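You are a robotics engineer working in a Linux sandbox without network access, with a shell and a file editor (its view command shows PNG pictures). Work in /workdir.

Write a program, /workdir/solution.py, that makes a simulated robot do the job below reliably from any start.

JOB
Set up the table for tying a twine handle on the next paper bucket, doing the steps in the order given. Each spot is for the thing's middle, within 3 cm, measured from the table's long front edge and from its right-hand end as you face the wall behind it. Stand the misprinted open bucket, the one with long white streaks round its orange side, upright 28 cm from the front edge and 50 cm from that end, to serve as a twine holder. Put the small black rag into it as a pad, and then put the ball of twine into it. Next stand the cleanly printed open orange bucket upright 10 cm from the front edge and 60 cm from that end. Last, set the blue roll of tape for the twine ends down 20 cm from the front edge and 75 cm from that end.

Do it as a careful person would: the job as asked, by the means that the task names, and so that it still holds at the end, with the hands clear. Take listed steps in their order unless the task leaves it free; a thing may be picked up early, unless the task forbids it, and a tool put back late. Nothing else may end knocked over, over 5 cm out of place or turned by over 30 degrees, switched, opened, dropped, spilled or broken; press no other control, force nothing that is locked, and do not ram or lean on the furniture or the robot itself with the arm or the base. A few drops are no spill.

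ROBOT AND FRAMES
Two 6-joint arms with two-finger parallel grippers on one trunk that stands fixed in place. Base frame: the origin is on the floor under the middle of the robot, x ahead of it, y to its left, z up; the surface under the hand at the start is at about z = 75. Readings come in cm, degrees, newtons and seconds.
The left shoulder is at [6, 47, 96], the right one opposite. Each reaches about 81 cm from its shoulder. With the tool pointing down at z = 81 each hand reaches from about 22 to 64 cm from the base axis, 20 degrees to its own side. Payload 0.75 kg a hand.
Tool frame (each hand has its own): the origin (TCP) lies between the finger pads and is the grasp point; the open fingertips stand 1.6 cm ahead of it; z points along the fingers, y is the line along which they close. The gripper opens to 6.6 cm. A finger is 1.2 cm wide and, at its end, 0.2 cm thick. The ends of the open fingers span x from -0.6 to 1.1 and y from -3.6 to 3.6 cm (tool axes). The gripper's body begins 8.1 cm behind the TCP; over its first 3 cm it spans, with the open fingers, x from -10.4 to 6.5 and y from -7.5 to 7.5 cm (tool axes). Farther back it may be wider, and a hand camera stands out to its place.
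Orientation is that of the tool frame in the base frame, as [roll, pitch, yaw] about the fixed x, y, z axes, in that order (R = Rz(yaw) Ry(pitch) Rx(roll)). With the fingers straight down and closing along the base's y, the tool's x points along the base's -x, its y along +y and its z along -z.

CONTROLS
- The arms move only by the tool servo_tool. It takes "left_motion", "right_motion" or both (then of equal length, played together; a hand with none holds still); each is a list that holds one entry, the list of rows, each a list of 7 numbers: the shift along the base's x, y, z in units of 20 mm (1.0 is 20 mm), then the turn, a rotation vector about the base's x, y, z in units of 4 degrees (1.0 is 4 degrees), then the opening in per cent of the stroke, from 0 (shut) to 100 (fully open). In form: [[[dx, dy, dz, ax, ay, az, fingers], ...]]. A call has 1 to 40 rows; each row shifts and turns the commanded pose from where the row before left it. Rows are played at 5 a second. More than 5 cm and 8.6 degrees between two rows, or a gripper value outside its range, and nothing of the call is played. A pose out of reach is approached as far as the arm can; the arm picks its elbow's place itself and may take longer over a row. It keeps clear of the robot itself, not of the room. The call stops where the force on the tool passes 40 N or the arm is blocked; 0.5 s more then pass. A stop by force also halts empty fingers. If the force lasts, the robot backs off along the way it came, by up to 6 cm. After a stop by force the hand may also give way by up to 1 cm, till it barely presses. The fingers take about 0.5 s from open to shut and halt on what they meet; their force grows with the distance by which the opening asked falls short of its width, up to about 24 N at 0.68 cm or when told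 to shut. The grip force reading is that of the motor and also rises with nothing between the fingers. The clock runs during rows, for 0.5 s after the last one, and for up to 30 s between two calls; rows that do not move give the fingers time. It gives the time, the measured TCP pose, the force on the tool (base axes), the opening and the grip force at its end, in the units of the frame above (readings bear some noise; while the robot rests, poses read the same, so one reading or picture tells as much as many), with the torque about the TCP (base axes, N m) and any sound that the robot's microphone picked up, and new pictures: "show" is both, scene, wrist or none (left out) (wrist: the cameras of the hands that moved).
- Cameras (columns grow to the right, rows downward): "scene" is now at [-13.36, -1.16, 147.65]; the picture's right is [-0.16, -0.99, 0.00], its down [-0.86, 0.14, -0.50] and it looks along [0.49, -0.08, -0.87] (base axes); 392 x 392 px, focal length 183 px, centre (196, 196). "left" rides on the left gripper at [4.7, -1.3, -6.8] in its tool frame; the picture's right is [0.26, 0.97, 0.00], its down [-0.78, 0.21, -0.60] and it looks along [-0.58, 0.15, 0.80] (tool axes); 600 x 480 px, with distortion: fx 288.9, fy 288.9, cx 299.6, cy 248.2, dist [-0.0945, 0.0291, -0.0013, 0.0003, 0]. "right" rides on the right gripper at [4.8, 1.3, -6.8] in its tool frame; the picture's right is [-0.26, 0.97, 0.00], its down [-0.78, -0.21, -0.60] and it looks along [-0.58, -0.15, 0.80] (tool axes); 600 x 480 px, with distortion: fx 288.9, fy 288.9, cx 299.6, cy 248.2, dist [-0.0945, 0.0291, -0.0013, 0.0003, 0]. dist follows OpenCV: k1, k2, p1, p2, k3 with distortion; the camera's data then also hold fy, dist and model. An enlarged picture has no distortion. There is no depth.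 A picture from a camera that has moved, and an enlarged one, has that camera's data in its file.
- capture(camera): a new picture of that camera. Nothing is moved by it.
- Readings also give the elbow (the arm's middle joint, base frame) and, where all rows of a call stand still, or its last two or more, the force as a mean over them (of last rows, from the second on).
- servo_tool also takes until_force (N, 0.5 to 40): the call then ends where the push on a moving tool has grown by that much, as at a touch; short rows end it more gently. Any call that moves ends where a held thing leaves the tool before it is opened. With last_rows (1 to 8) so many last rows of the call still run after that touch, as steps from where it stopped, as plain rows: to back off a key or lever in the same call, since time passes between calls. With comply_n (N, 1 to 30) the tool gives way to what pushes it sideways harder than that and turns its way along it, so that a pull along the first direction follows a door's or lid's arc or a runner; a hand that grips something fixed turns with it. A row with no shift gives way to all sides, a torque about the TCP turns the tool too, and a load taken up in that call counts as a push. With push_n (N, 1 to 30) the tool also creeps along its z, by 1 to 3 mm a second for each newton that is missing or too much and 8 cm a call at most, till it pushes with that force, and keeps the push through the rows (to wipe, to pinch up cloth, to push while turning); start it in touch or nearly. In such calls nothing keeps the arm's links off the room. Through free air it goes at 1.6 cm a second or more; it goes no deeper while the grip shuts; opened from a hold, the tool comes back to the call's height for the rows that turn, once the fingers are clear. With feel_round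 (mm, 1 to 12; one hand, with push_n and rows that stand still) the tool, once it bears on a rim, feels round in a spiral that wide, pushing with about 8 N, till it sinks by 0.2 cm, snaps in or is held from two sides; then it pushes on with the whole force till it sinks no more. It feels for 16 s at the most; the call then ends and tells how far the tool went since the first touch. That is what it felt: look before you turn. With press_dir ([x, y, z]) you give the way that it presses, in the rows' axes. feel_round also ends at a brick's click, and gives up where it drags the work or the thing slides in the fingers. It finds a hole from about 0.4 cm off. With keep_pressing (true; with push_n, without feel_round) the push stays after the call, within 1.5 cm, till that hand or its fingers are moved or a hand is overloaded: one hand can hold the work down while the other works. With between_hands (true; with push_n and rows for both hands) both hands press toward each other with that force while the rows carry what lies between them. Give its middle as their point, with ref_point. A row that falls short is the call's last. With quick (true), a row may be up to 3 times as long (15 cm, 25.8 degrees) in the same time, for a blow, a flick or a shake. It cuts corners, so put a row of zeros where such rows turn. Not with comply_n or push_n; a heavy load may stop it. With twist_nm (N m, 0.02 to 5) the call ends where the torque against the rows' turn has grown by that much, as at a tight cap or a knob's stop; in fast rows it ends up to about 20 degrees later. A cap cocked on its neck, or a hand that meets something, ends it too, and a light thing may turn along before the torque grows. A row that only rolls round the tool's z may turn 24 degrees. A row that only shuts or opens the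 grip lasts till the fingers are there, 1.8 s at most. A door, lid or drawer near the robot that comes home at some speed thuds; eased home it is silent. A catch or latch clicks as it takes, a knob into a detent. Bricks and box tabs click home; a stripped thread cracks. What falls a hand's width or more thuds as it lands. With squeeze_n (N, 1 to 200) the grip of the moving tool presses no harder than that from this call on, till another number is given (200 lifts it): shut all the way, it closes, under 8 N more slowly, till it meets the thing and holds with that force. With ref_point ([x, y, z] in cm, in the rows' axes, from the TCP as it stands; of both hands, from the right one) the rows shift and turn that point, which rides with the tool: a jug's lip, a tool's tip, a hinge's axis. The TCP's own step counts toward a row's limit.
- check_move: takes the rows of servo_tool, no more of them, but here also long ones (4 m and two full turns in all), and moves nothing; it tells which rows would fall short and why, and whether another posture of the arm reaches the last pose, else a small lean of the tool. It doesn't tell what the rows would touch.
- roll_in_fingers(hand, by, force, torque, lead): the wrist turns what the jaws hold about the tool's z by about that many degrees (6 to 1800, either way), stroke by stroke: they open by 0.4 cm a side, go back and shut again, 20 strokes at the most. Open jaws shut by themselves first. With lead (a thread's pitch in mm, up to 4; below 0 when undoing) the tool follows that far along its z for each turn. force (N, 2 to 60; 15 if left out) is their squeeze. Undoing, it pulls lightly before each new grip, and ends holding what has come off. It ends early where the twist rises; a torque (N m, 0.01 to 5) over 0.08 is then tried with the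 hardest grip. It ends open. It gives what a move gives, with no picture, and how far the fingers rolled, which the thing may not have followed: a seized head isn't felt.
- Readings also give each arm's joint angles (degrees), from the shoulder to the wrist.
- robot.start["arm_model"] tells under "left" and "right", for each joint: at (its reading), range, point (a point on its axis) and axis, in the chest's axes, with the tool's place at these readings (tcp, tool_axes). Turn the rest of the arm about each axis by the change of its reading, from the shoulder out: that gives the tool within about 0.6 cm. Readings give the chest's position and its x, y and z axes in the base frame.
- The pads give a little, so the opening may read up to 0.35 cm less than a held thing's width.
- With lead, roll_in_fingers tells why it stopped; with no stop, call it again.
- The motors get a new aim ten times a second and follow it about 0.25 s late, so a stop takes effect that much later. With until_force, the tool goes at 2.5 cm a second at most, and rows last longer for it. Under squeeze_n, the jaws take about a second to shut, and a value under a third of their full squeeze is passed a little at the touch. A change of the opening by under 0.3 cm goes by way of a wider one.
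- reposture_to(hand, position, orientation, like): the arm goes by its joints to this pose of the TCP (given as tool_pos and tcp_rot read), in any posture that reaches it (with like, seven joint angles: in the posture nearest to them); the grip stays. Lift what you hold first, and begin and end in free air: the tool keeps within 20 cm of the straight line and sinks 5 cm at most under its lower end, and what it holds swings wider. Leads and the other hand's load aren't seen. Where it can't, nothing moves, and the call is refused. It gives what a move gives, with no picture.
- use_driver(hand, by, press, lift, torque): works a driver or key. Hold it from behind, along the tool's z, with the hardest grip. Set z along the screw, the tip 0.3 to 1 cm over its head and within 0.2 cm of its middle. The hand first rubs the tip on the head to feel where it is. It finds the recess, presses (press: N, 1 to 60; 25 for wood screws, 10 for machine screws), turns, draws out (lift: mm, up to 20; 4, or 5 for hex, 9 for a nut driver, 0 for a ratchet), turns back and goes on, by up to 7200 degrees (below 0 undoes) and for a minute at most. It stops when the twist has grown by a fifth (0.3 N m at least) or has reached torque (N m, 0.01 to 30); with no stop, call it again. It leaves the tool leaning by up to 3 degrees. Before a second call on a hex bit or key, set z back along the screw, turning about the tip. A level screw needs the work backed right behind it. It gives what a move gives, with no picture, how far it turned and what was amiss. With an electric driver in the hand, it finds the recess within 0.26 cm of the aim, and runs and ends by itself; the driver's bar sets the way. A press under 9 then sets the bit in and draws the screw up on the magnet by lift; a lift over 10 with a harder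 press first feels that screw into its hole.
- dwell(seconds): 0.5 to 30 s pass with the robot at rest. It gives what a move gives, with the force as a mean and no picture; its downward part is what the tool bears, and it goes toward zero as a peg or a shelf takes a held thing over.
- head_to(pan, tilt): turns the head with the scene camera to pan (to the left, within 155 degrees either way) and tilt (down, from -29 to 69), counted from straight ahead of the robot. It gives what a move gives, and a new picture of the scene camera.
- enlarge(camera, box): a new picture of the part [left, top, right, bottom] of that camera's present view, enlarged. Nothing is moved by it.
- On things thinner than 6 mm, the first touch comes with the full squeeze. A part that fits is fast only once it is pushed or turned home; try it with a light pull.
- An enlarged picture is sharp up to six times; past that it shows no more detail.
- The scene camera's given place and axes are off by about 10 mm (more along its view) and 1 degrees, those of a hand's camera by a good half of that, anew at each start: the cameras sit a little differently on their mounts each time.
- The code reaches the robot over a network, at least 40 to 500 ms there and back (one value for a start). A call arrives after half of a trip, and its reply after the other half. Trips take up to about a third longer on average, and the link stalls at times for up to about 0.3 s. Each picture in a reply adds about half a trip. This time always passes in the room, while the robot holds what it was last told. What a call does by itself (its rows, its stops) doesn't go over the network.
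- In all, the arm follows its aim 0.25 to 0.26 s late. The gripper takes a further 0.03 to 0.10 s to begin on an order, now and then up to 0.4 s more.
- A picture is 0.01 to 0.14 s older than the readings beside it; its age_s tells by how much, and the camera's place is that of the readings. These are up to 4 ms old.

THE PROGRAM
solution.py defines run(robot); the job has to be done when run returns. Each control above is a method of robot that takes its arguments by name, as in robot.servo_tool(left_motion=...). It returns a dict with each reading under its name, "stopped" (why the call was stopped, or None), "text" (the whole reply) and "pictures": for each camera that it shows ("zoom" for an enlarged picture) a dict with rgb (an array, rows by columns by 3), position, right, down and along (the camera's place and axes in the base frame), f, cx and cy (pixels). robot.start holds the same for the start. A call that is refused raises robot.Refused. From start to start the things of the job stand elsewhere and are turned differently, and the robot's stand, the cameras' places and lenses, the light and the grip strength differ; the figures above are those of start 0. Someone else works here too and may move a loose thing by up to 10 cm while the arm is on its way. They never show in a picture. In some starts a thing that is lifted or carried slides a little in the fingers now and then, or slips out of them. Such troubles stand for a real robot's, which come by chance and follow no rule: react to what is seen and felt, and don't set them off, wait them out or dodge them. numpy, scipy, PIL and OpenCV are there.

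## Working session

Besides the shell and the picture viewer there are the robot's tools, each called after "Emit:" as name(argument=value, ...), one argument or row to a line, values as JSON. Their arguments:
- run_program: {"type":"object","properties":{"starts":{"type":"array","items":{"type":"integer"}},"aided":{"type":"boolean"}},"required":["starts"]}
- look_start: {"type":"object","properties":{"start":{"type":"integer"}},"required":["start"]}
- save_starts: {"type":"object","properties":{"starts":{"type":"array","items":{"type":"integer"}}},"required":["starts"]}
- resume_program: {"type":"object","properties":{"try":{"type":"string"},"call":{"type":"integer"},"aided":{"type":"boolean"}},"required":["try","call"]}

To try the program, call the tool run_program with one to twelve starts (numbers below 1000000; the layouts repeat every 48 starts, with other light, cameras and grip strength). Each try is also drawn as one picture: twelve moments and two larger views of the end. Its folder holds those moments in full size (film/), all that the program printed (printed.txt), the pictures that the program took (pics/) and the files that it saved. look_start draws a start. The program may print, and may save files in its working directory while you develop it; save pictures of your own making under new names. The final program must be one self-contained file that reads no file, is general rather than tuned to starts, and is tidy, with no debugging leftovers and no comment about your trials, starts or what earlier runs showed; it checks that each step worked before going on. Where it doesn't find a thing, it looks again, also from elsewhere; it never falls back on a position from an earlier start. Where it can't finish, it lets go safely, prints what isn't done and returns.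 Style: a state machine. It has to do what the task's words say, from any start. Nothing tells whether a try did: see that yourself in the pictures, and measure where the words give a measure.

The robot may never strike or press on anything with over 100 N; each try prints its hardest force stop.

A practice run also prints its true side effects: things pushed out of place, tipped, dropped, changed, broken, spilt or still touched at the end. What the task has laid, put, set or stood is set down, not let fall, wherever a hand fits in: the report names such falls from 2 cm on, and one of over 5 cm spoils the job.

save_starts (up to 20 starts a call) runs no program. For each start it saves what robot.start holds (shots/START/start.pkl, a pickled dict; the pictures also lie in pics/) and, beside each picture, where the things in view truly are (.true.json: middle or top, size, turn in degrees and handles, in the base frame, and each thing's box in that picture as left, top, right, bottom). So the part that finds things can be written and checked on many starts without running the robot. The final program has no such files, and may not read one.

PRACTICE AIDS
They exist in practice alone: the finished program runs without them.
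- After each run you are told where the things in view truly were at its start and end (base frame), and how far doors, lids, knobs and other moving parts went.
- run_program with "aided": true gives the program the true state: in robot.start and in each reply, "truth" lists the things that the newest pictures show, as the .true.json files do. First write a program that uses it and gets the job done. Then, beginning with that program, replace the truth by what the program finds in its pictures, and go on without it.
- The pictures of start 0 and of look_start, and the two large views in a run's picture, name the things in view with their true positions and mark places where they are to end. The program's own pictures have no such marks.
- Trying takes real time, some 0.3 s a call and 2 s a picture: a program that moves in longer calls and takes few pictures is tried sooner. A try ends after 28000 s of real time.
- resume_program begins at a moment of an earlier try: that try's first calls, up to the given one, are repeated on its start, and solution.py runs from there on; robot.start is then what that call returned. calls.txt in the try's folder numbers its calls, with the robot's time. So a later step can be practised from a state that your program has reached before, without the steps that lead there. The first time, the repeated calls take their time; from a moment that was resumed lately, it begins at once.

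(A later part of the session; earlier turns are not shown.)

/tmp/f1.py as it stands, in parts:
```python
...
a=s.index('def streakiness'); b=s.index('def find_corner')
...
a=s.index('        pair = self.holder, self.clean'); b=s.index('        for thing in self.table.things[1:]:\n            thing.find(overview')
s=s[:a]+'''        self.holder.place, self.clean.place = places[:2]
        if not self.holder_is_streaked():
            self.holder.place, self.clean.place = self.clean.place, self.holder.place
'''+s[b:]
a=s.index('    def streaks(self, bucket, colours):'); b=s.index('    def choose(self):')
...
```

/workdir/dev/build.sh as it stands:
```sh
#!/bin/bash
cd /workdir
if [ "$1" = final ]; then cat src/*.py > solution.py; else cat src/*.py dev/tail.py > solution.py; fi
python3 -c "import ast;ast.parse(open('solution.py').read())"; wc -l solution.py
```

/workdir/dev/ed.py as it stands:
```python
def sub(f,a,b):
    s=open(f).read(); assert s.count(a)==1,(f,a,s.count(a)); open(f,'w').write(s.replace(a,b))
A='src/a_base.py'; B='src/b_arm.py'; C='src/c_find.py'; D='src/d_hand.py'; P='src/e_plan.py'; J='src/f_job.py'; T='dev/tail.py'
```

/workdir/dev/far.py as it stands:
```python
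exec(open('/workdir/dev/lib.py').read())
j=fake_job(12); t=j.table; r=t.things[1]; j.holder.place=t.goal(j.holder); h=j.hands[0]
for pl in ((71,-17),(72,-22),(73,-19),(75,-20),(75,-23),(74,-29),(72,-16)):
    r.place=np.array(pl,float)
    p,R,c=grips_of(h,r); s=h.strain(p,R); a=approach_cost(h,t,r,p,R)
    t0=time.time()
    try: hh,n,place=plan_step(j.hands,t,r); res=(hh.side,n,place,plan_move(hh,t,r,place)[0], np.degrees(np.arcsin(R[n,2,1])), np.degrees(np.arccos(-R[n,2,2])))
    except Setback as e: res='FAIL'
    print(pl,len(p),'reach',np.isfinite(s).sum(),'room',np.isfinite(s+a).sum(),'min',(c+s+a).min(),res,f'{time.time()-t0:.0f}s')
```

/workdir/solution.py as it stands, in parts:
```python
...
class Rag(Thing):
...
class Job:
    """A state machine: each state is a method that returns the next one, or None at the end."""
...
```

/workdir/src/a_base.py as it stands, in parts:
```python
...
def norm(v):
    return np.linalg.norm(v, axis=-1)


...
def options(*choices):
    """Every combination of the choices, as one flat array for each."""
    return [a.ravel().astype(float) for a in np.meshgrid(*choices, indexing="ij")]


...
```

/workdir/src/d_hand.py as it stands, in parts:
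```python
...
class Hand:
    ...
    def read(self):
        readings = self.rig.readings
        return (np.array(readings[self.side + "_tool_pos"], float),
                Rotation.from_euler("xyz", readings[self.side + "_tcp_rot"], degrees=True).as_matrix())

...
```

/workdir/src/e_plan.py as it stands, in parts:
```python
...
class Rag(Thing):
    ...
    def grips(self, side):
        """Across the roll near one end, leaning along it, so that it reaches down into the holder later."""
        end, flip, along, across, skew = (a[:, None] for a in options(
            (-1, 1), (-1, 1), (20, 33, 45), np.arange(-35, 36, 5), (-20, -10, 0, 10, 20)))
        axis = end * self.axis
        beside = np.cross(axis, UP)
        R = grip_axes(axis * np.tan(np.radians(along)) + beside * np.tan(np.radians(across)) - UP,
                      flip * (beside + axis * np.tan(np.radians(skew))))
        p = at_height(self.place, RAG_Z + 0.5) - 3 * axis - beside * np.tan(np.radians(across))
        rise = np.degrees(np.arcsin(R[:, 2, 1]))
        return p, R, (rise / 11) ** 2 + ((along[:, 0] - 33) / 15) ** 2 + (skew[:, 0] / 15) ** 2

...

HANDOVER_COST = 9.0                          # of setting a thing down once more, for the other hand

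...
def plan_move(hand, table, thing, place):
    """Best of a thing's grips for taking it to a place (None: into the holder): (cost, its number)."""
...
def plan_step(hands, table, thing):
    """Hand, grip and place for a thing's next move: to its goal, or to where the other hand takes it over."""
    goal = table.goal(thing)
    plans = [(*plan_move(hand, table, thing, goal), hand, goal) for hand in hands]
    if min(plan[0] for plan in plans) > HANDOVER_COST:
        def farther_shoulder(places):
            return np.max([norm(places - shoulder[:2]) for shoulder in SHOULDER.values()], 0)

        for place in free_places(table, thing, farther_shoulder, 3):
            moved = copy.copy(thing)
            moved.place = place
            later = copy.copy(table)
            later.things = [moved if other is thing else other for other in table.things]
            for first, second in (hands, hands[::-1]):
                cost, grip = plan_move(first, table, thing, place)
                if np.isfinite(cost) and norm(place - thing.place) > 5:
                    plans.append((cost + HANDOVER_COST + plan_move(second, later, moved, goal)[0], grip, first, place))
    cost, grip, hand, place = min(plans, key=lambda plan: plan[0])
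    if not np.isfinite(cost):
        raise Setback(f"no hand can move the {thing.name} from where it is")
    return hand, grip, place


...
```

```bash
cd /workdir && cp -r src dev/src_bak1 && cat > dev/e1.py <<'E'
exec(open('dev/ed.py').read())
sub(P,'''        """Across the roll near one end, leaning along it, so that it reaches down into the holder later."""
        end, flip, along, across, skew = (a[:, None] for a in options(
            (-1, 1), (-1, 1), (20, 33, 45), np.arange(-35, 36, 5), (-20, -10, 0, 10, 20)))
''','''        """Across the roll near one end, leaning along it, so that it reaches down into the holder later.

        Where the hand must lean far across the roll to reach it, the fingers pinch that end lengthwise.
        """
        crosswise = options((-1, 1), (-1, 1), (20, 33, 45), np.arange(-35, 36, 5), (-20, -10, 0, 10, 20))
        lengthwise = options((-1, 1), (-1, 1), (0, 10, 20), (-44, -41, -38, -34, 34, 38, 41, 44), (-85, -65, 65, 85))
        end, flip, along, across, skew = np.c_[crosswise, lengthwise][..., None]
''')
sub(P,'''(rise / 11) ** 2 + ((along[:, 0] - 33) / 15) ** 2 + (skew[:, 0] / 15) ** 2''','''(rise / 11) ** 2 + np.minimum((along - 33) ** 2 + skew ** 2, 35 ** 2)[:, 0] / 15 ** 2''')
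E
python3 dev/e1.py && python3 dev/far.py
```

```text
(71, -17) 1284 reach 25 room 25 min 8.253243575358596 ('right', np.int64(1181), None, np.float64(22.786648030372746), np.float64(-1.138651986448362), np.float64(43.29489651226532)) 2s
(72, -22) 1284 reach 47 room 47 min 7.692649970317092 ('right', np.int64(1181), None, np.float64(22.22605442533124), np.float64(-1.138651986448362), np.float64(43.29489651226532)) 3s
(73, -19) 1284 reach 4 room 4 min 9.215560962781495 ('right', np.int64(1152), None, np.float64(23.751742351546838), np.float64(2.6762069375382294), np.float64(44.4627779800834)) 2s
(75, -20) 1284 reach 0 room 0 min inf FAIL 0s
(75, -23) 1284 reach 0 room 0 min inf FAIL 0s
(74, -29) 1284 reach 57 room 56 min 7.704315546452197 ('right', np.int64(1185), None, np.float64(22.128585551915698), np.float64(-2.1748309925861506), np.float64(45.89547380927625)) 4s
(72, -16) 1284 reach 1 room 1 min 11.73549831608276 ('right', np.int64(1250), None, np.float64(24.201404363193042), np.float64(18.44277523404079), np.float64(44.4627779800834)) 3s
```

```bash
cd /workdir && cat > dev/e1.py <<'E'
exec(open('dev/ed.py').read())
sub(P,'''            for first, second in (hands, hands[::-1]):
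                cost, grip = plan_move(first, table, thing, place)
                if np.isfinite(cost) and norm(place - thing.place) > 5:
                    plans.append((cost + HANDOVER_COST + plan_move(second, later, moved, goal)[0], grip, first, place))
''','''            if norm(place - thing.place) > 5:
                rest = RELAY_COST + min(plan_move(hand, later, moved, goal)[0] for hand in hands)
                for hand in hands:
                    cost, grip = plan_move(hand, table, thing, place)
                    plans.append((cost + rest, grip, hand, place))
''')
s=open(P).read()
s=s.replace('HANDOVER_COST = 9.0                          # of setting a thing down once more, for the other hand','RELAY_COST = 9.0                             # of setting a thing down once more, for another hand or grip').replace('HANDOVER_COST','RELAY_COST')
s=s.replace("to its goal, or to where the other hand takes it over.","to its goal, or to where both hands reach it well.")
open(P,'w').write(s)
E
python3 dev/e1.py && python3 dev/far.py; cat dev/p1.py; cat dev/x5.py
```

```text
(71, -17) 1284 reach 25 room 25 min 8.253243575358596 ('right', np.int64(1181), None, np.float64(22.786648030372746), np.float64(-1.138651986448362), np.float64(43.29489651226532)) 4s
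(72, -22) 1284 reach 47 room 47 min 7.692649970317092 ('right', np.int64(1181), None, np.float64(22.22605442533124), np.float64(-1.138651986448362), np.float64(43.29489651226532)) 4s
(73, -19) 1284 reach 4 room 4 min 9.215560962781495 ('right', np.int64(1152), None, np.float64(23.751742351546838), np.float64(2.6762069375382294), np.float64(44.4627779800834)) 5s
(75, -20) 1284 reach 0 room 0 min inf FAIL 5s
(75, -23) 1284 reach 0 room 0 min inf FAIL 4s
(74, -29) 1284 reach 57 room 56 min 7.704315546452197 ('right', np.int64(1185), None, np.float64(22.128585551915698), np.float64(-2.1748309925861506), np.float64(45.89547380927625)) 6s
(72, -16) 1284 reach 1 room 1 min 11.73549831608276 ('right', np.int64(1250), None, np.float64(24.201404363193042), np.float64(18.44277523404079), np.float64(44.4627779800834)) 5s
exec(open('/workdir/dev/lib.py').read())
def desc(h,p,R):
    lean,yaw,roll=posture(h.side,p,R); rp,rR=h.error.to_read(p,R)
    return f"p{p.round(1)} lean{np.degrees(norm(lean)):.0f} yaw{yaw:.0f} roll{roll:.0f} str{norm(rp-20*rR[:,2]-SHOULDER[h.side]):.1f}"
for i in map(int,sys.argv[1:]):
    j=fake_job(i); t=j.table; print('start',i,t.corner)
    for th in t.things:
        while True:
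            t0=time.time()
            try: h,n,place=plan_step(j.hands,t,th)
            except Setback as e: print('  ',e); break
            t1=time.time()-t0
            p,R=(a[n] for a in grips_of(h,th)[:2]); hold=Hold(th,p,R); c,p2,R2=plan_putting(h,t,hold,place)
            pts=placed(hold.points,p2,R2)
            print(f"  {th.name[:5]} {h.side[0]} c{plan_move(h,t,th,place)[0]:.1f} {desc(h,p,R)} ytilt{np.degrees(np.arcsin(R[2,1])):.0f} -> c{c:.1f} {desc(h,p2,R2)}", (f"fall{pts[:,2].min()-FLOOR_Z:.1f} off{norm(pts.mean(0)[:2]-j.holder.place):.1f} midz{pts[:,2].mean():.1f}" if place is None else ''),f'{t1:.1f}s')
            final=place is None or th.spot is not None and norm(place-t.goal(th))<.1
            th.place=place
            if final: break

_ch = Job.choose
def _choose(self):
    if self.table.things[2].done and self.holder.spot == (28, 50): self.holder.spot = (30.5, 48)
    r = _ch(self)
    if self.thing is self.clean: return None
    return r
Job.choose = _choose
```

```bash
cd /workdir && dev/build.sh && cat > dev/x6.py <<'E'

_rg = Rag.grips
def _grips(self, side):
    p, R, c = _rg(self, side)
    if self.tries <= 1: c = c + 100 * (np.arange(len(c)) < 900) + 100 * (R[:, 2, 2] < -np.cos(np.radians(41)))
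    return p, R, c
Rag.grips = _grips
_ch = Job.choose
def _choose(self):
    r = _ch(self)
    if self.thing is self.table.things[2]: return None
    return r
Job.choose = _choose
E
cat dev/x6.py >> solution.py
```

```text
1683 solution.py
```

Emit:
run_program(
  starts=[19,27],
  aided=true,
)

```text
start 19: the program ran to its end; ended at 112 s after 62 calls; force stops 0; side effects: none; picture: runs/025_start19/film.png
truly, at the start (base frame, cm): misprinted bucket middle [34.0, -7.0, 82.2], turned -90.0 degrees; work table middle [61.4, 61.4, 37.5], turned -90.0 degrees; rag middle [65.3, -33.0, 76.3], its own corners [[63.6, -28.6, 76.4], [66.0, -38.3, 76.4], [65.5, -37.6, 75.3], [63.1, -28.0, 75.3]], 33% lying open; ball of twine middle [54.9, 9.6, 78.6], turned 46.0 degrees; blank bucket middle [35.5, 15.0, 82.2], turned 111.0 degrees; masking tape middle [56.7, 23.9, 76.2], turned -106.0 degrees; finished bucket middle [42.0, 47.9, 96.1], turned 60.0 degrees; finished bucket middle [42.0, 47.9, 95.2], turned 50.0 degrees; finished bucket middle [42.0, 47.9, 94.3], turned 70.0 degrees; finished bucket middle [42.0, 47.9, 93.5], turned 40.0 degrees; finished bucket middle [42.0, 47.9, 92.6], turned 80.0 degrees; twine length middle [40.1, -21.6, 75.1]; finished bucket middle [42.0, 47.9, 91.7], turned 60.0 degrees; twine length middle [33.7, -28.0, 75.1]; finished bucket middle [42.0, 47.9, 90.8], turned 30.0 degrees; twine length middle [38.2, -29.3, 76.7]
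truly, at the end (base frame, cm): misprinted bucket middle [51.7, -8.6, 82.2], turned -109.0 degrees; work table middle [61.4, 61.4, 37.5], turned -90.0 degrees; rag middle [54.0, -6.3, 78.5], its own corners [[50.3, -8.6, 76.1], [55.1, -4.6, 81.2], [56.5, -4.5, 76.5], [51.2, -5.1, 76.4]], 34% lying open; ball of twine middle [54.9, 9.6, 78.6], turned 46.0 degrees; blank bucket middle [35.5, 15.0, 82.2], turned 111.0 degrees; masking tape middle [56.7, 23.9, 76.2], turned -106.0 degrees; finished bucket middle [42.0, 47.9, 96.1], turned 60.0 degrees; finished bucket middle [42.0, 47.9, 95.2], turned 50.0 degrees; finished bucket middle [42.0, 47.9, 94.3], turned 70.0 degrees; finished bucket middle [42.0, 47.9, 93.5], turned 40.0 degrees; finished bucket middle [42.0, 47.9, 92.6], turned 80.0 degrees; finished bucket middle [42.0, 47.9, 91.7], turned 60.0 degrees; finished bucket middle [42.0, 47.9, 90.8], turned 30.0 degrees; finished bucket middle [42.0, 47.9, 90.0], turned 70.0 degrees; finished bucket middle [42.0, 47.9, 89.1], turned 50.0 degrees; finished bucket middle [42.0, 47.9, 88.2], turned 90.0 degrees
The misprinted bucket stands 0.8 cm from its spot.
The rag is in the holder.
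Not done: the ball of twine is not in its place.
Not done: the clean bucket is not in its place.
Not done: the tape is not in its place.

start 27: the program ran to its end; ended at 120 s after 58 calls; force stops 0; side effects: none; picture: runs/025_start27/film.png
truly, at the start (base frame, cm): misprinted bucket middle [37.9, -8.9, 82.2], turned -90.0 degrees; work table middle [61.4, 61.4, 37.5], turned -90.0 degrees; rag middle [65.3, -33.0, 76.3], its own corners [[63.6, -28.6, 76.4], [66.0, -38.3, 76.4], [65.5, -37.6, 75.3], [63.1, -28.0, 75.3]], 33% lying open; ball of twine middle [57.0, 9.0, 78.6], turned -90.0 degrees; blank bucket middle [37.2, 13.7, 82.2], turned -68.0 degrees; masking tape middle [57.5, 28.2, 76.2], turned -95.0 degrees; twine length middle [40.1, -21.6, 75.1]; twine length middle [39.3, -30.1, 77.3]; twine length middle [38.2, -29.3, 76.7]; twine length middle [38.4, -29.5, 76.6]; twine length middle [38.4, -29.6, 76.5]; twine length middle [43.3, -26.6, 76.8]; twine length middle [33.7, -28.0, 75.1]; twine length middle [38.3, -29.6, 76.4]; twine length middle [43.3, -24.2, 75.8]; twine length middle [42.6, -28.6, 76.8]
truly, at the end (base frame, cm): misprinted bucket middle [52.5, -8.3, 82.2], turned -117.0 degrees; work table middle [61.4, 61.4, 37.5], turned -90.0 degrees; rag middle [55.8, -9.2, 78.2], its own corners [[51.8, -8.3, 76.8], [58.6, -9.4, 81.1], [57.0, -12.0, 76.4], [56.1, -6.6, 76.3]], 35% lying open; ball of twine middle [57.0, 9.0, 78.6], turned -90.0 degrees; blank bucket middle [37.2, 13.7, 82.2], turned -68.0 degrees; masking tape middle [57.5, 28.2, 76.2], turned -95.0 degrees; finished bucket middle [42.0, 47.9, 96.1], turned 60.0 degrees; finished bucket middle [42.0, 47.9, 95.2], turned 50.0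 degrees; finished bucket middle [42.0, 47.9, 94.3], turned 70.0 degrees; finished bucket middle [42.0, 47.9, 93.5], turned 40.0 degrees; finished bucket middle [42.0, 47.9, 92.6], turned 80.0 degrees; finished bucket middle [42.0, 47.9, 91.7], turned 60.0 degrees; finished bucket middle [42.0, 47.9, 90.8], turned 30.0 degrees; finished bucket middle [42.0, 47.9, 90.0], turned 70.0 degrees; finished bucket middle [42.0, 47.9, 89.1], turned 50.0 degrees; finished bucket middle [42.0, 47.9, 88.2], turned 90.0 degrees
The misprinted bucket stands 0.7 cm from its spot.
The rag is in the holder.
Not done: the ball of twine is not in its place.
Not done: the clean bucket is not in its place.
Not done: the tape is not in its place.
```

```bash
cd /workdir && for d in runs/025_start19 runs/025_start27; do sed -n '/STATE reach rag/,$p' $d/dev.txt | cut -c1-200 | grep -v "innov" | head -48; done
```

```text
31 STATE reach rag {'at': 31, 'centre': [65.3, -33.0, 76.3], 'corners': [[68.9, -37.2, 75.7], [66.4, -27.8, 76.5], [61.2, -28.6, 75.9], [63.8, -38.8, 75.9]]}
31    plan rag right 1180 None 5.5s
32   r p[ 56.3  -42.96  88.35] ln43 yw28 lag[-0.84  0.15 -0.02] F[-14.7, 2.5, 4.3] w6.58 t55.2   
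33    find rag: True [ 65.   -32.99] [-0.02  1.    0.  ] err[-0.3   0.01] at33 z76.3 tiltNone
34   r p[ 59.85 -37.91  81.95] ln43 yw11 lag[-0.61 -0.23  0.12] F[-11.7, -3.1, 7.7] w6.58 t58.0   
35    find rag: True [ 65.   -32.99] [-0.02  1.    0.  ] err[-0.3   0.01] at35 z76.3 tiltNone
35 STATE take rag {'at': 35, 'centre': [65.3, -33.0, 76.3], 'corners': [[68.9, -37.2, 75.7], [66.4, -27.8, 76.5], [61.2, -28.6, 75.9], [63.8, -38.8, 75.9]]}
36   r p[ 60.83 -37.44  79.76] ln43 yw11 lag[-0.62 -0.31  0.09] F[-12.0, -2.0, 7.7] w6.58 t59.9   
37   r p[ 62.27 -36.87  78.98] ln43 yw12 lag[-0.54 -0.29  0.15] F[-14.3, -2.4, 7.1] w6.58 t61.4   
38   r p[ 63.34 -36.47  77.9 ] ln43 yw11 lag[-0.49 -0.3   0.15] F[-12.4, -2.9, 8.6] w6.58 t62.8   
39    MOVED rag [65.4, -33.0, 76.2] 38 [65.8, -32.8, 76.2]
39   r p[ 64.11 -36.11  77.44] ln43 yw11 lag[-0.6  -0.4   0.13] F[-14.0, -2.9, 9.0] w6.58 t64.1   
40    MOVED rag [65.8, -32.8, 76.2] 39 [65.7, -33.7, 76.4]
40   r p[ 64.25 -36.05  77.5 ] ln43 yw11 lag[-0.46 -0.34  0.18] F[-11.7, -2.2, 7.7] w0.74 t65.9 HELD[-0.54  1.69  2.39] z76.4 tlNone  
41   r p[ 63.53 -36.29  79.2 ] ln42 yw11 lag[-0.73 -0.24 -1.79] F[14.6, 2.4, -11.8] w0.71 t68.0 HELD[-0.26  1.24  3.21] z77.2 tlNone  
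42   r p[ 63.78 -36.22  79.55] ln41 yw11 lag[-1.2  -0.43 -2.24] F[-2.5, 0.6, -7.9] w0.71 t69.2 HELD[-0.02  1.18  3.29] z77.3 tlNone  
42 STATE carry rag {'at': 42, 'centre': [65.4, -34.1, 77.3], 'corners': [[69.4, -38.0, 76.5], [65.1, -28.9, 76.4], [60.8, -32.5, 75.5], [68.4, -38.7, 75.4]]}
43   r p[ 63.55 -36.24  95.68] ln39 yw11 lag[-0.24 -0.02 -2.32] F[-2.3, 0.0, -9.6] w0.69 t72.9 HELD[0.01 0.33 4.16] z92.5 tlNone  
44   r p[ 63.89 -36.2   97.91] ln39 yw11 lag[-0.12 -0.02 -2.42] F[-2.7, -0.7, -9.4] w0.69 t74.5 HELD[-0.04  0.26  4.21] z94.7 tlNone  
45   r p[ 54.21  -8.84 100.11] ln24 yw90 lag[-0.11 -0.46  0.16] F[-11.6, -9.7, -1.7] w0.64 t80.8 HELD[-0.51  1.06  4.41] z95.9 tlNone  
46    find misprinted bucket: False [51.8 -8.9]  err[ 0.1 -0.3] at46 z82.2 tilt0
47    find misprinted bucket: True [51.7 -8.8]  err[-0.  -0.2] at47 z82.2 tilt0
47 STATE put rag {'at': 47, 'centre': [54.4, -7.0, 95.8], 'corners': [[58.7, -4.8, 94.9], [53.9, -2.8, 91.7], [51.6, -11.1, 95.1], [53.4, -12.0, 93.6]]}
48   r p[54.08 -9.05 97.61] ln22 yw90 lag[-0.15 -0.08  0.28] F[6.2, 6.4, 7.3] w0.64 t83.0 HELD[-0.86  1.08  4.48] z93.4 tlNone  
49   r p[54.   -9.02 95.29] ln21 yw90 lag[-0.23 -0.19  0.63] F[6.9, 3.6, 7.2] w0.64 t84.7 HELD[-0.85  1.14  4.52] z91.0 tlNone  
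50   r p[54.12 -8.84 91.67] ln20 yw90 lag[-0.11 -0.15  0.35] F[6.1, 3.3, 6.9] w0.64 t86.5 HELD[-0.86  1.1   4.48] z87.4 tlNone  
51   r p[54.11 -8.82 89.07] ln19 yw90 lag[-0.12 -0.27  0.47] F[5.6, 3.3, 6.4] w0.64 t88.3 HELD[-0.79  1.15  4.52] z84.7 tlNone  
52   r p[54.16 -8.75 86.47] ln18 yw90 lag[-0.07 -0.31  0.49] F[5.5, 4.2, 5.7] w0.64 t90.3 HELD[-0.87  1.13  4.52] z82.1 tlNone  
53   r p[54.07 -8.67 84.31] ln17 yw90 lag[-0.15 -0.33  0.35] F[0.6, 0.4, 5.1] w0.64 t91.7 HELD[-1.09  1.18  4.37] z80.1 tlNone  
54   r p[54.   -8.7  83.13] ln16 yw90 lag[-0.22 -0.43  0.53] F[3.8, 2.9, 5.1] w0.64 t93.0 HELD[-1.18  1.15  4.2 ] z79.1 tlNone  
55   r p[53.79 -8.88 83.23] ln15 yw90 lag[-0.43 -0.62 -0.9 ] F[-17.0, -14.3, -3.0] w0.64 t94.2 HELD[-1.21  1.06  4.2 ] z79.2 tlNone  
55    before release {'at': 55, 'centre': [53.5, -6.9, 79.2], 'corners': [[56.9, -4.9, 78.2], [51.3, -1.9, 76.3], [49.4, -7.3, 77.0], [55.0, -11.7, 76.1]]}
56   r p[53.79 -8.88 83.22] ln15 yw90 lag[-0.43 -0.62 -0.91] F[6.2, 4.0, 0.9] w3.63 t96.5   
57   r p[53.47 -9.09 93.42] ln16 yw91 lag[-0.32 -0.24 -2.99] F[-1.8, 0.0, -9.2] w3.63 t99.1   
58   r p[53.88 -8.91 99.21] ln19 yw91 lag[-0.21 -0.24 -0.18] F[-26.3, -21.5, -9.8] w3.63 t100.8   
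58 STATE check rag {'at': 58, 'centre': [54.0, -6.3, 78.5], 'corners': [[58.2, -5.8, 80.3], [50.8, -2.0, 76.8], [48.7, -5.3, 76.8], [54.2, -12.2, 76.2]]}
59   r p[ 47.01 -10.83  96.45] ln17 yw165 lag[-0.03  0.02 -1.55] F[15.3, 15.8, 0.6] w3.63 t105.1   
60   look r NO CLOTH
60    find misprinted bucket: True [51.8 -8.7]  err[ 0.1 -0.1] at60 z82.2 tilt0
60     floor_patch (66.96000000000001, array([1.28, 1.7 ]))
60 STATE choose rag {'at': 60, 'centre': [54.0, -6.3, 78.5], 'corners': [[58.2, -5.8, 80.3], [50.8, -2.0, 76.8], [48.7, -5.3, 76.8], [54.2, -12.2, 76.2]]}
61   r p[ 30.12 -37.81 108.3 ] ln1 yw0 lag[0.12 0.19 0.29] F[11.2, 4.9, 4.2] w3.63 t111.4   
62    find misprinted bucket: True [51.8 -8.9]  err[ 0.1 -0.3] at62 z82.2 tilt0
62    find clean bucket: True [35.6 14.7]  err[ 0.1 -0.3] at62 z82.2 tilt0
62    find ball of twine: True [54.9  9.6]  err[ 0. -0.] at62 z78.6 tilt0
62    find tape: True [56.7 23.6]  err[-0.  -0.3] at62 z76.2 tilt0
62 END [ 24.5 -58.4] [array([42.8, 47.7])] 81
29 STATE reach rag {'at': 29, 'centre': [65.3, -33.0, 76.3], 'corners': [[68.9, -37.2, 75.7], [66.4, -27.8, 76.5], [61.2, -28.6, 75.9], [63.8, -38.8, 75.9]]}
29    plan rag right 1180 None 5.1s
30   r p[ 56.75 -43.09  88.54] ln43 yw29 lag[-0.74  0.11  0.15] F[-11.8, 1.6, 4.9] w6.6 t60.4   
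31    find rag: True [ 65.02 -32.97] [-0.03  1.    0.  ] err[-0.28  0.03] at31 z76.3 tiltNone
32   r p[ 59.93 -37.89  82.01] ln43 yw12 lag[-0.6  -0.19  0.16] F[-13.1, -1.2, 5.5] w6.6 t64.0   
33    find rag: True [ 65.02 -32.97] [-0.03  1.    0.  ] err[-0.28  0.03] at33 z76.3 tiltNone
33 STATE take rag {'at': 33, 'centre': [65.3, -33.0, 76.3], 'corners': [[68.9, -37.2, 75.7], [66.4, -27.8, 76.5], [61.2, -28.6, 75.9], [63.8, -38.8, 75.9]]}
34   r p[ 60.87 -37.36  79.8 ] ln43 yw12 lag[-0.67 -0.23  0.09] F[-11.7, -1.8, 8.1] w6.6 t66.7   
35   r p[ 62.22 -36.72  78.86] ln43 yw12 lag[-0.67 -0.14  0.01] F[-13.3, -2.3, 7.9] w6.6 t68.4   
36   r p[ 63.16 -36.28  77.89] ln43 yw11 lag[-0.73 -0.12 -0.01] F[-13.0, -1.5, 8.1] w6.6 t70.1   
37    MOVED rag [65.4, -33.0, 76.2] 36 [65.8, -32.9, 76.2]
37   r p[ 64.4  -36.19  77.49] ln43 yw12 lag[-0.57 -0.3   0.03] F[-13.1, -1.4, 8.2] w6.6 t71.5   
38    MOVED rag [65.8, -32.9, 76.2] 37 [65.9, -34.2, 76.5]
38   r p[ 64.55 -36.05  77.65] ln44 yw12 lag[-0.43 -0.15  0.18] F[-5.6, 0.0, 7.5] w0.72 t73.8 HELD[-0.4   1.2   2.23] z76.5 tlNone  
39   r p[ 63.75 -36.08  79.04] ln42 yw12 lag[-0.81 -0.05 -2.12] F[13.8, 1.6, -12.5] w0.72 t76.1 HELD[-0.09  0.94  2.78] z77.2 tlNone  
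40   r p[ 64.17 -36.04  79.7 ] ln41 yw12 lag[-1.17 -0.05 -2.57] F[-1.3, 0.7, -7.2] w0.72 t77.6 HELD[0.06 0.85 2.95] z77.6 tlNone  
40 STATE carry rag {'at': 40, 'centre': [65.6, -34.3, 77.6], 'corners': [[69.4, -38.8, 76.9], [65.7, -29.3, 75.9], [61.0, -32.5, 76.4], [68.4, -39.5, 75.6]]}
41   r p[ 63.81 -36.07  95.39] ln39 yw11 lag[-0.39 -0.05 -2.63] F[1.8, 0.1, -8.4] w0.68 t81.8 HELD[0.05 0.14 3.72] z92.5 tlNone  
42   r p[ 64.24 -36.08  97.99] ln39 yw11 lag[-0.29 -0.12 -2.64] F[0.3, -0.2, -9.4] w0.68 t83.5 HELD[0.08 0.16 3.7 ] z95.1 tlNone  
43   r p[ 54.84 -10.28  99.82] ln25 yw46 lag[-0.17 -0.08 -0.13] F[-1.9, -2.1, 2.9] w0.68 t88.6 HELD[-0.11  0.65  3.78] z96.3 tlNone  
44    find misprinted bucket: True [52.7 -8.6]  err[ 0.2 -0.3] at44 z82.2 tilt0
44 STATE put rag {'at': 44, 'centre': [56.0, -9.2, 96.3], 'corners': [[61.0, -9.2, 93.6], [53.6, -6.2, 93.3], [50.9, -10.4, 95.0], [60.3, -12.3, 94.9]]}
45   r p[ 54.52 -10.32  97.82] ln24 yw46 lag[-0.25  0.02  0.31] F[-1.2, 0.0, 4.4] w0.68 t91.2 HELD[-0.27  0.66  3.81] z94.3 tlNone  
46   r p[ 54.71 -10.42  95.09] ln22 yw46 lag[-0.1  -0.09  0.3 ] F[0.4, 0.1, 5.0] w0.68 t93.3 HELD[-0.36  0.66  3.88] z91.5 tlNone  
47   r p[ 54.79 -10.38  92.09] ln21 yw45 lag[-0.04 -0.06  0.28] F[0.4, 0.3, 5.1] w0.68 t95.4 HELD[-0.26  0.7   3.79] z88.5 tlNone  
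48   r p[ 54.79 -10.44  88.97] ln19 yw45 lag[-0.07 -0.13  0.15] F[-9.4, -9.6, 0.8] w0.68 t97.5 HELD[-0.27  0.75  3.82] z85.3 tlNone  
49   r p[ 54.72 -10.56  86.56] ln18 yw45 lag[-0.16 -0.26  0.1 ] F[-9.3, -8.9, 2.6] w0.68 t99.4 HELD[-0.35  0.81  3.88] z82.8 tlNone  
50   r p[ 54.69 -10.57  84.45] ln17 yw45 lag[-0.21 -0.27 -0.06] F[-17.6, -15.3, 0.3] w0.68 t101.2 HELD[-0.63  0.92  3.78] z80.8 tlNone  
51   r p[ 54.69 -10.47  83.  ] ln16 yw45 lag[-0.23 -0.18 -0.16] F[-20.2, -19.1, 0.5] w0.68 t102.9 HELD[-0.66  0.95  3.6 ] z79.5 tlNone  
52   r p[ 54.58 -10.61  83.11] ln16 yw45 lag[-0.33 -0.33 -0.89] F[-14.7, -14.2, -2.5] w0.68 t104.2 HELD[-0.74  0.98  3.6 ] z79.6 tlNone  
52    before release {'at': 52, 'centre': [55.4, -9.4, 79.6], 'corners': [[58.6, -11.8, 79.8], [58.7, -5.6, 76.5], [54.5, -4.6, 76.4], [50.5, -11.4, 77.9]]}
53   r p[ 54.6  -10.58  83.15] ln16 yw45 lag[-0.31 -0.3  -0.85] F[-13.5, -12.0, -1.7] w3.68 t105.8   
54   r p[ 54.3  -10.68  93.35] ln17 yw46 lag[-0.3  -0.12 -3.07] F[0.3, 0.7, -8.4] w3.68 t108.8   
54 STATE check rag {'at': 54, 'centre': [55.8, -9.2, 78.2], 'corners': [[58.7, -5.6, 76.6], [53.9, -3.9, 76.7], [50.1, -11.2, 76.5], [58.0, -12.9, 80.4]]}
55   r p[ 50.67 -12.38  94.18] ln18 yw-75 lag[-0.16 -0.06 -1.98] F[8.3, 7.0, -4.2] w3.68 t114.7   
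56    find misprinted bucket: True [52.8 -8.7]  err[ 0.3 -0.4] at56 z82.2 tilt0
56     floor_patch (62.04000000000001, array([1.8 , 0.55]))
56 STATE choose rag {'at': 56, 'centre': [55.8, -9.2, 78.2], 'corners': [[58.7, -5.6, 76.6], [53.9, -3.9, 76.7], [50.1, -11.2, 76.5], [58.0, -12.9, 80.4]]}
57   r p[ 30.29 -37.66 108.02] ln1 yw-0 lag[0.28 0.35 0.  ] F[12.8, 5.2, 6.0] w3.68 t119.2   
58    find misprinted bucket: True [52.8 -8.5]  err[ 0.3 -0.2] at58 z82.2 tilt0
58    find clean bucket: True [37.4 13.5]  err[ 0.2 -0.2] at58 z82.2 tilt0
58    find ball of twine: True [57.1  8.9]  err[ 0.1 -0.1] at58 z78.6 tilt0
58    find tape: True [57.7 28. ]  err[ 0.2 -0.2] at58 z76.2 tilt0
58 END [ 25.3 -58.4] [array([42.9, 47.7])] 77
```

```bash
cd /workdir && dev/build.sh
```

```text
1683 solution.py
```

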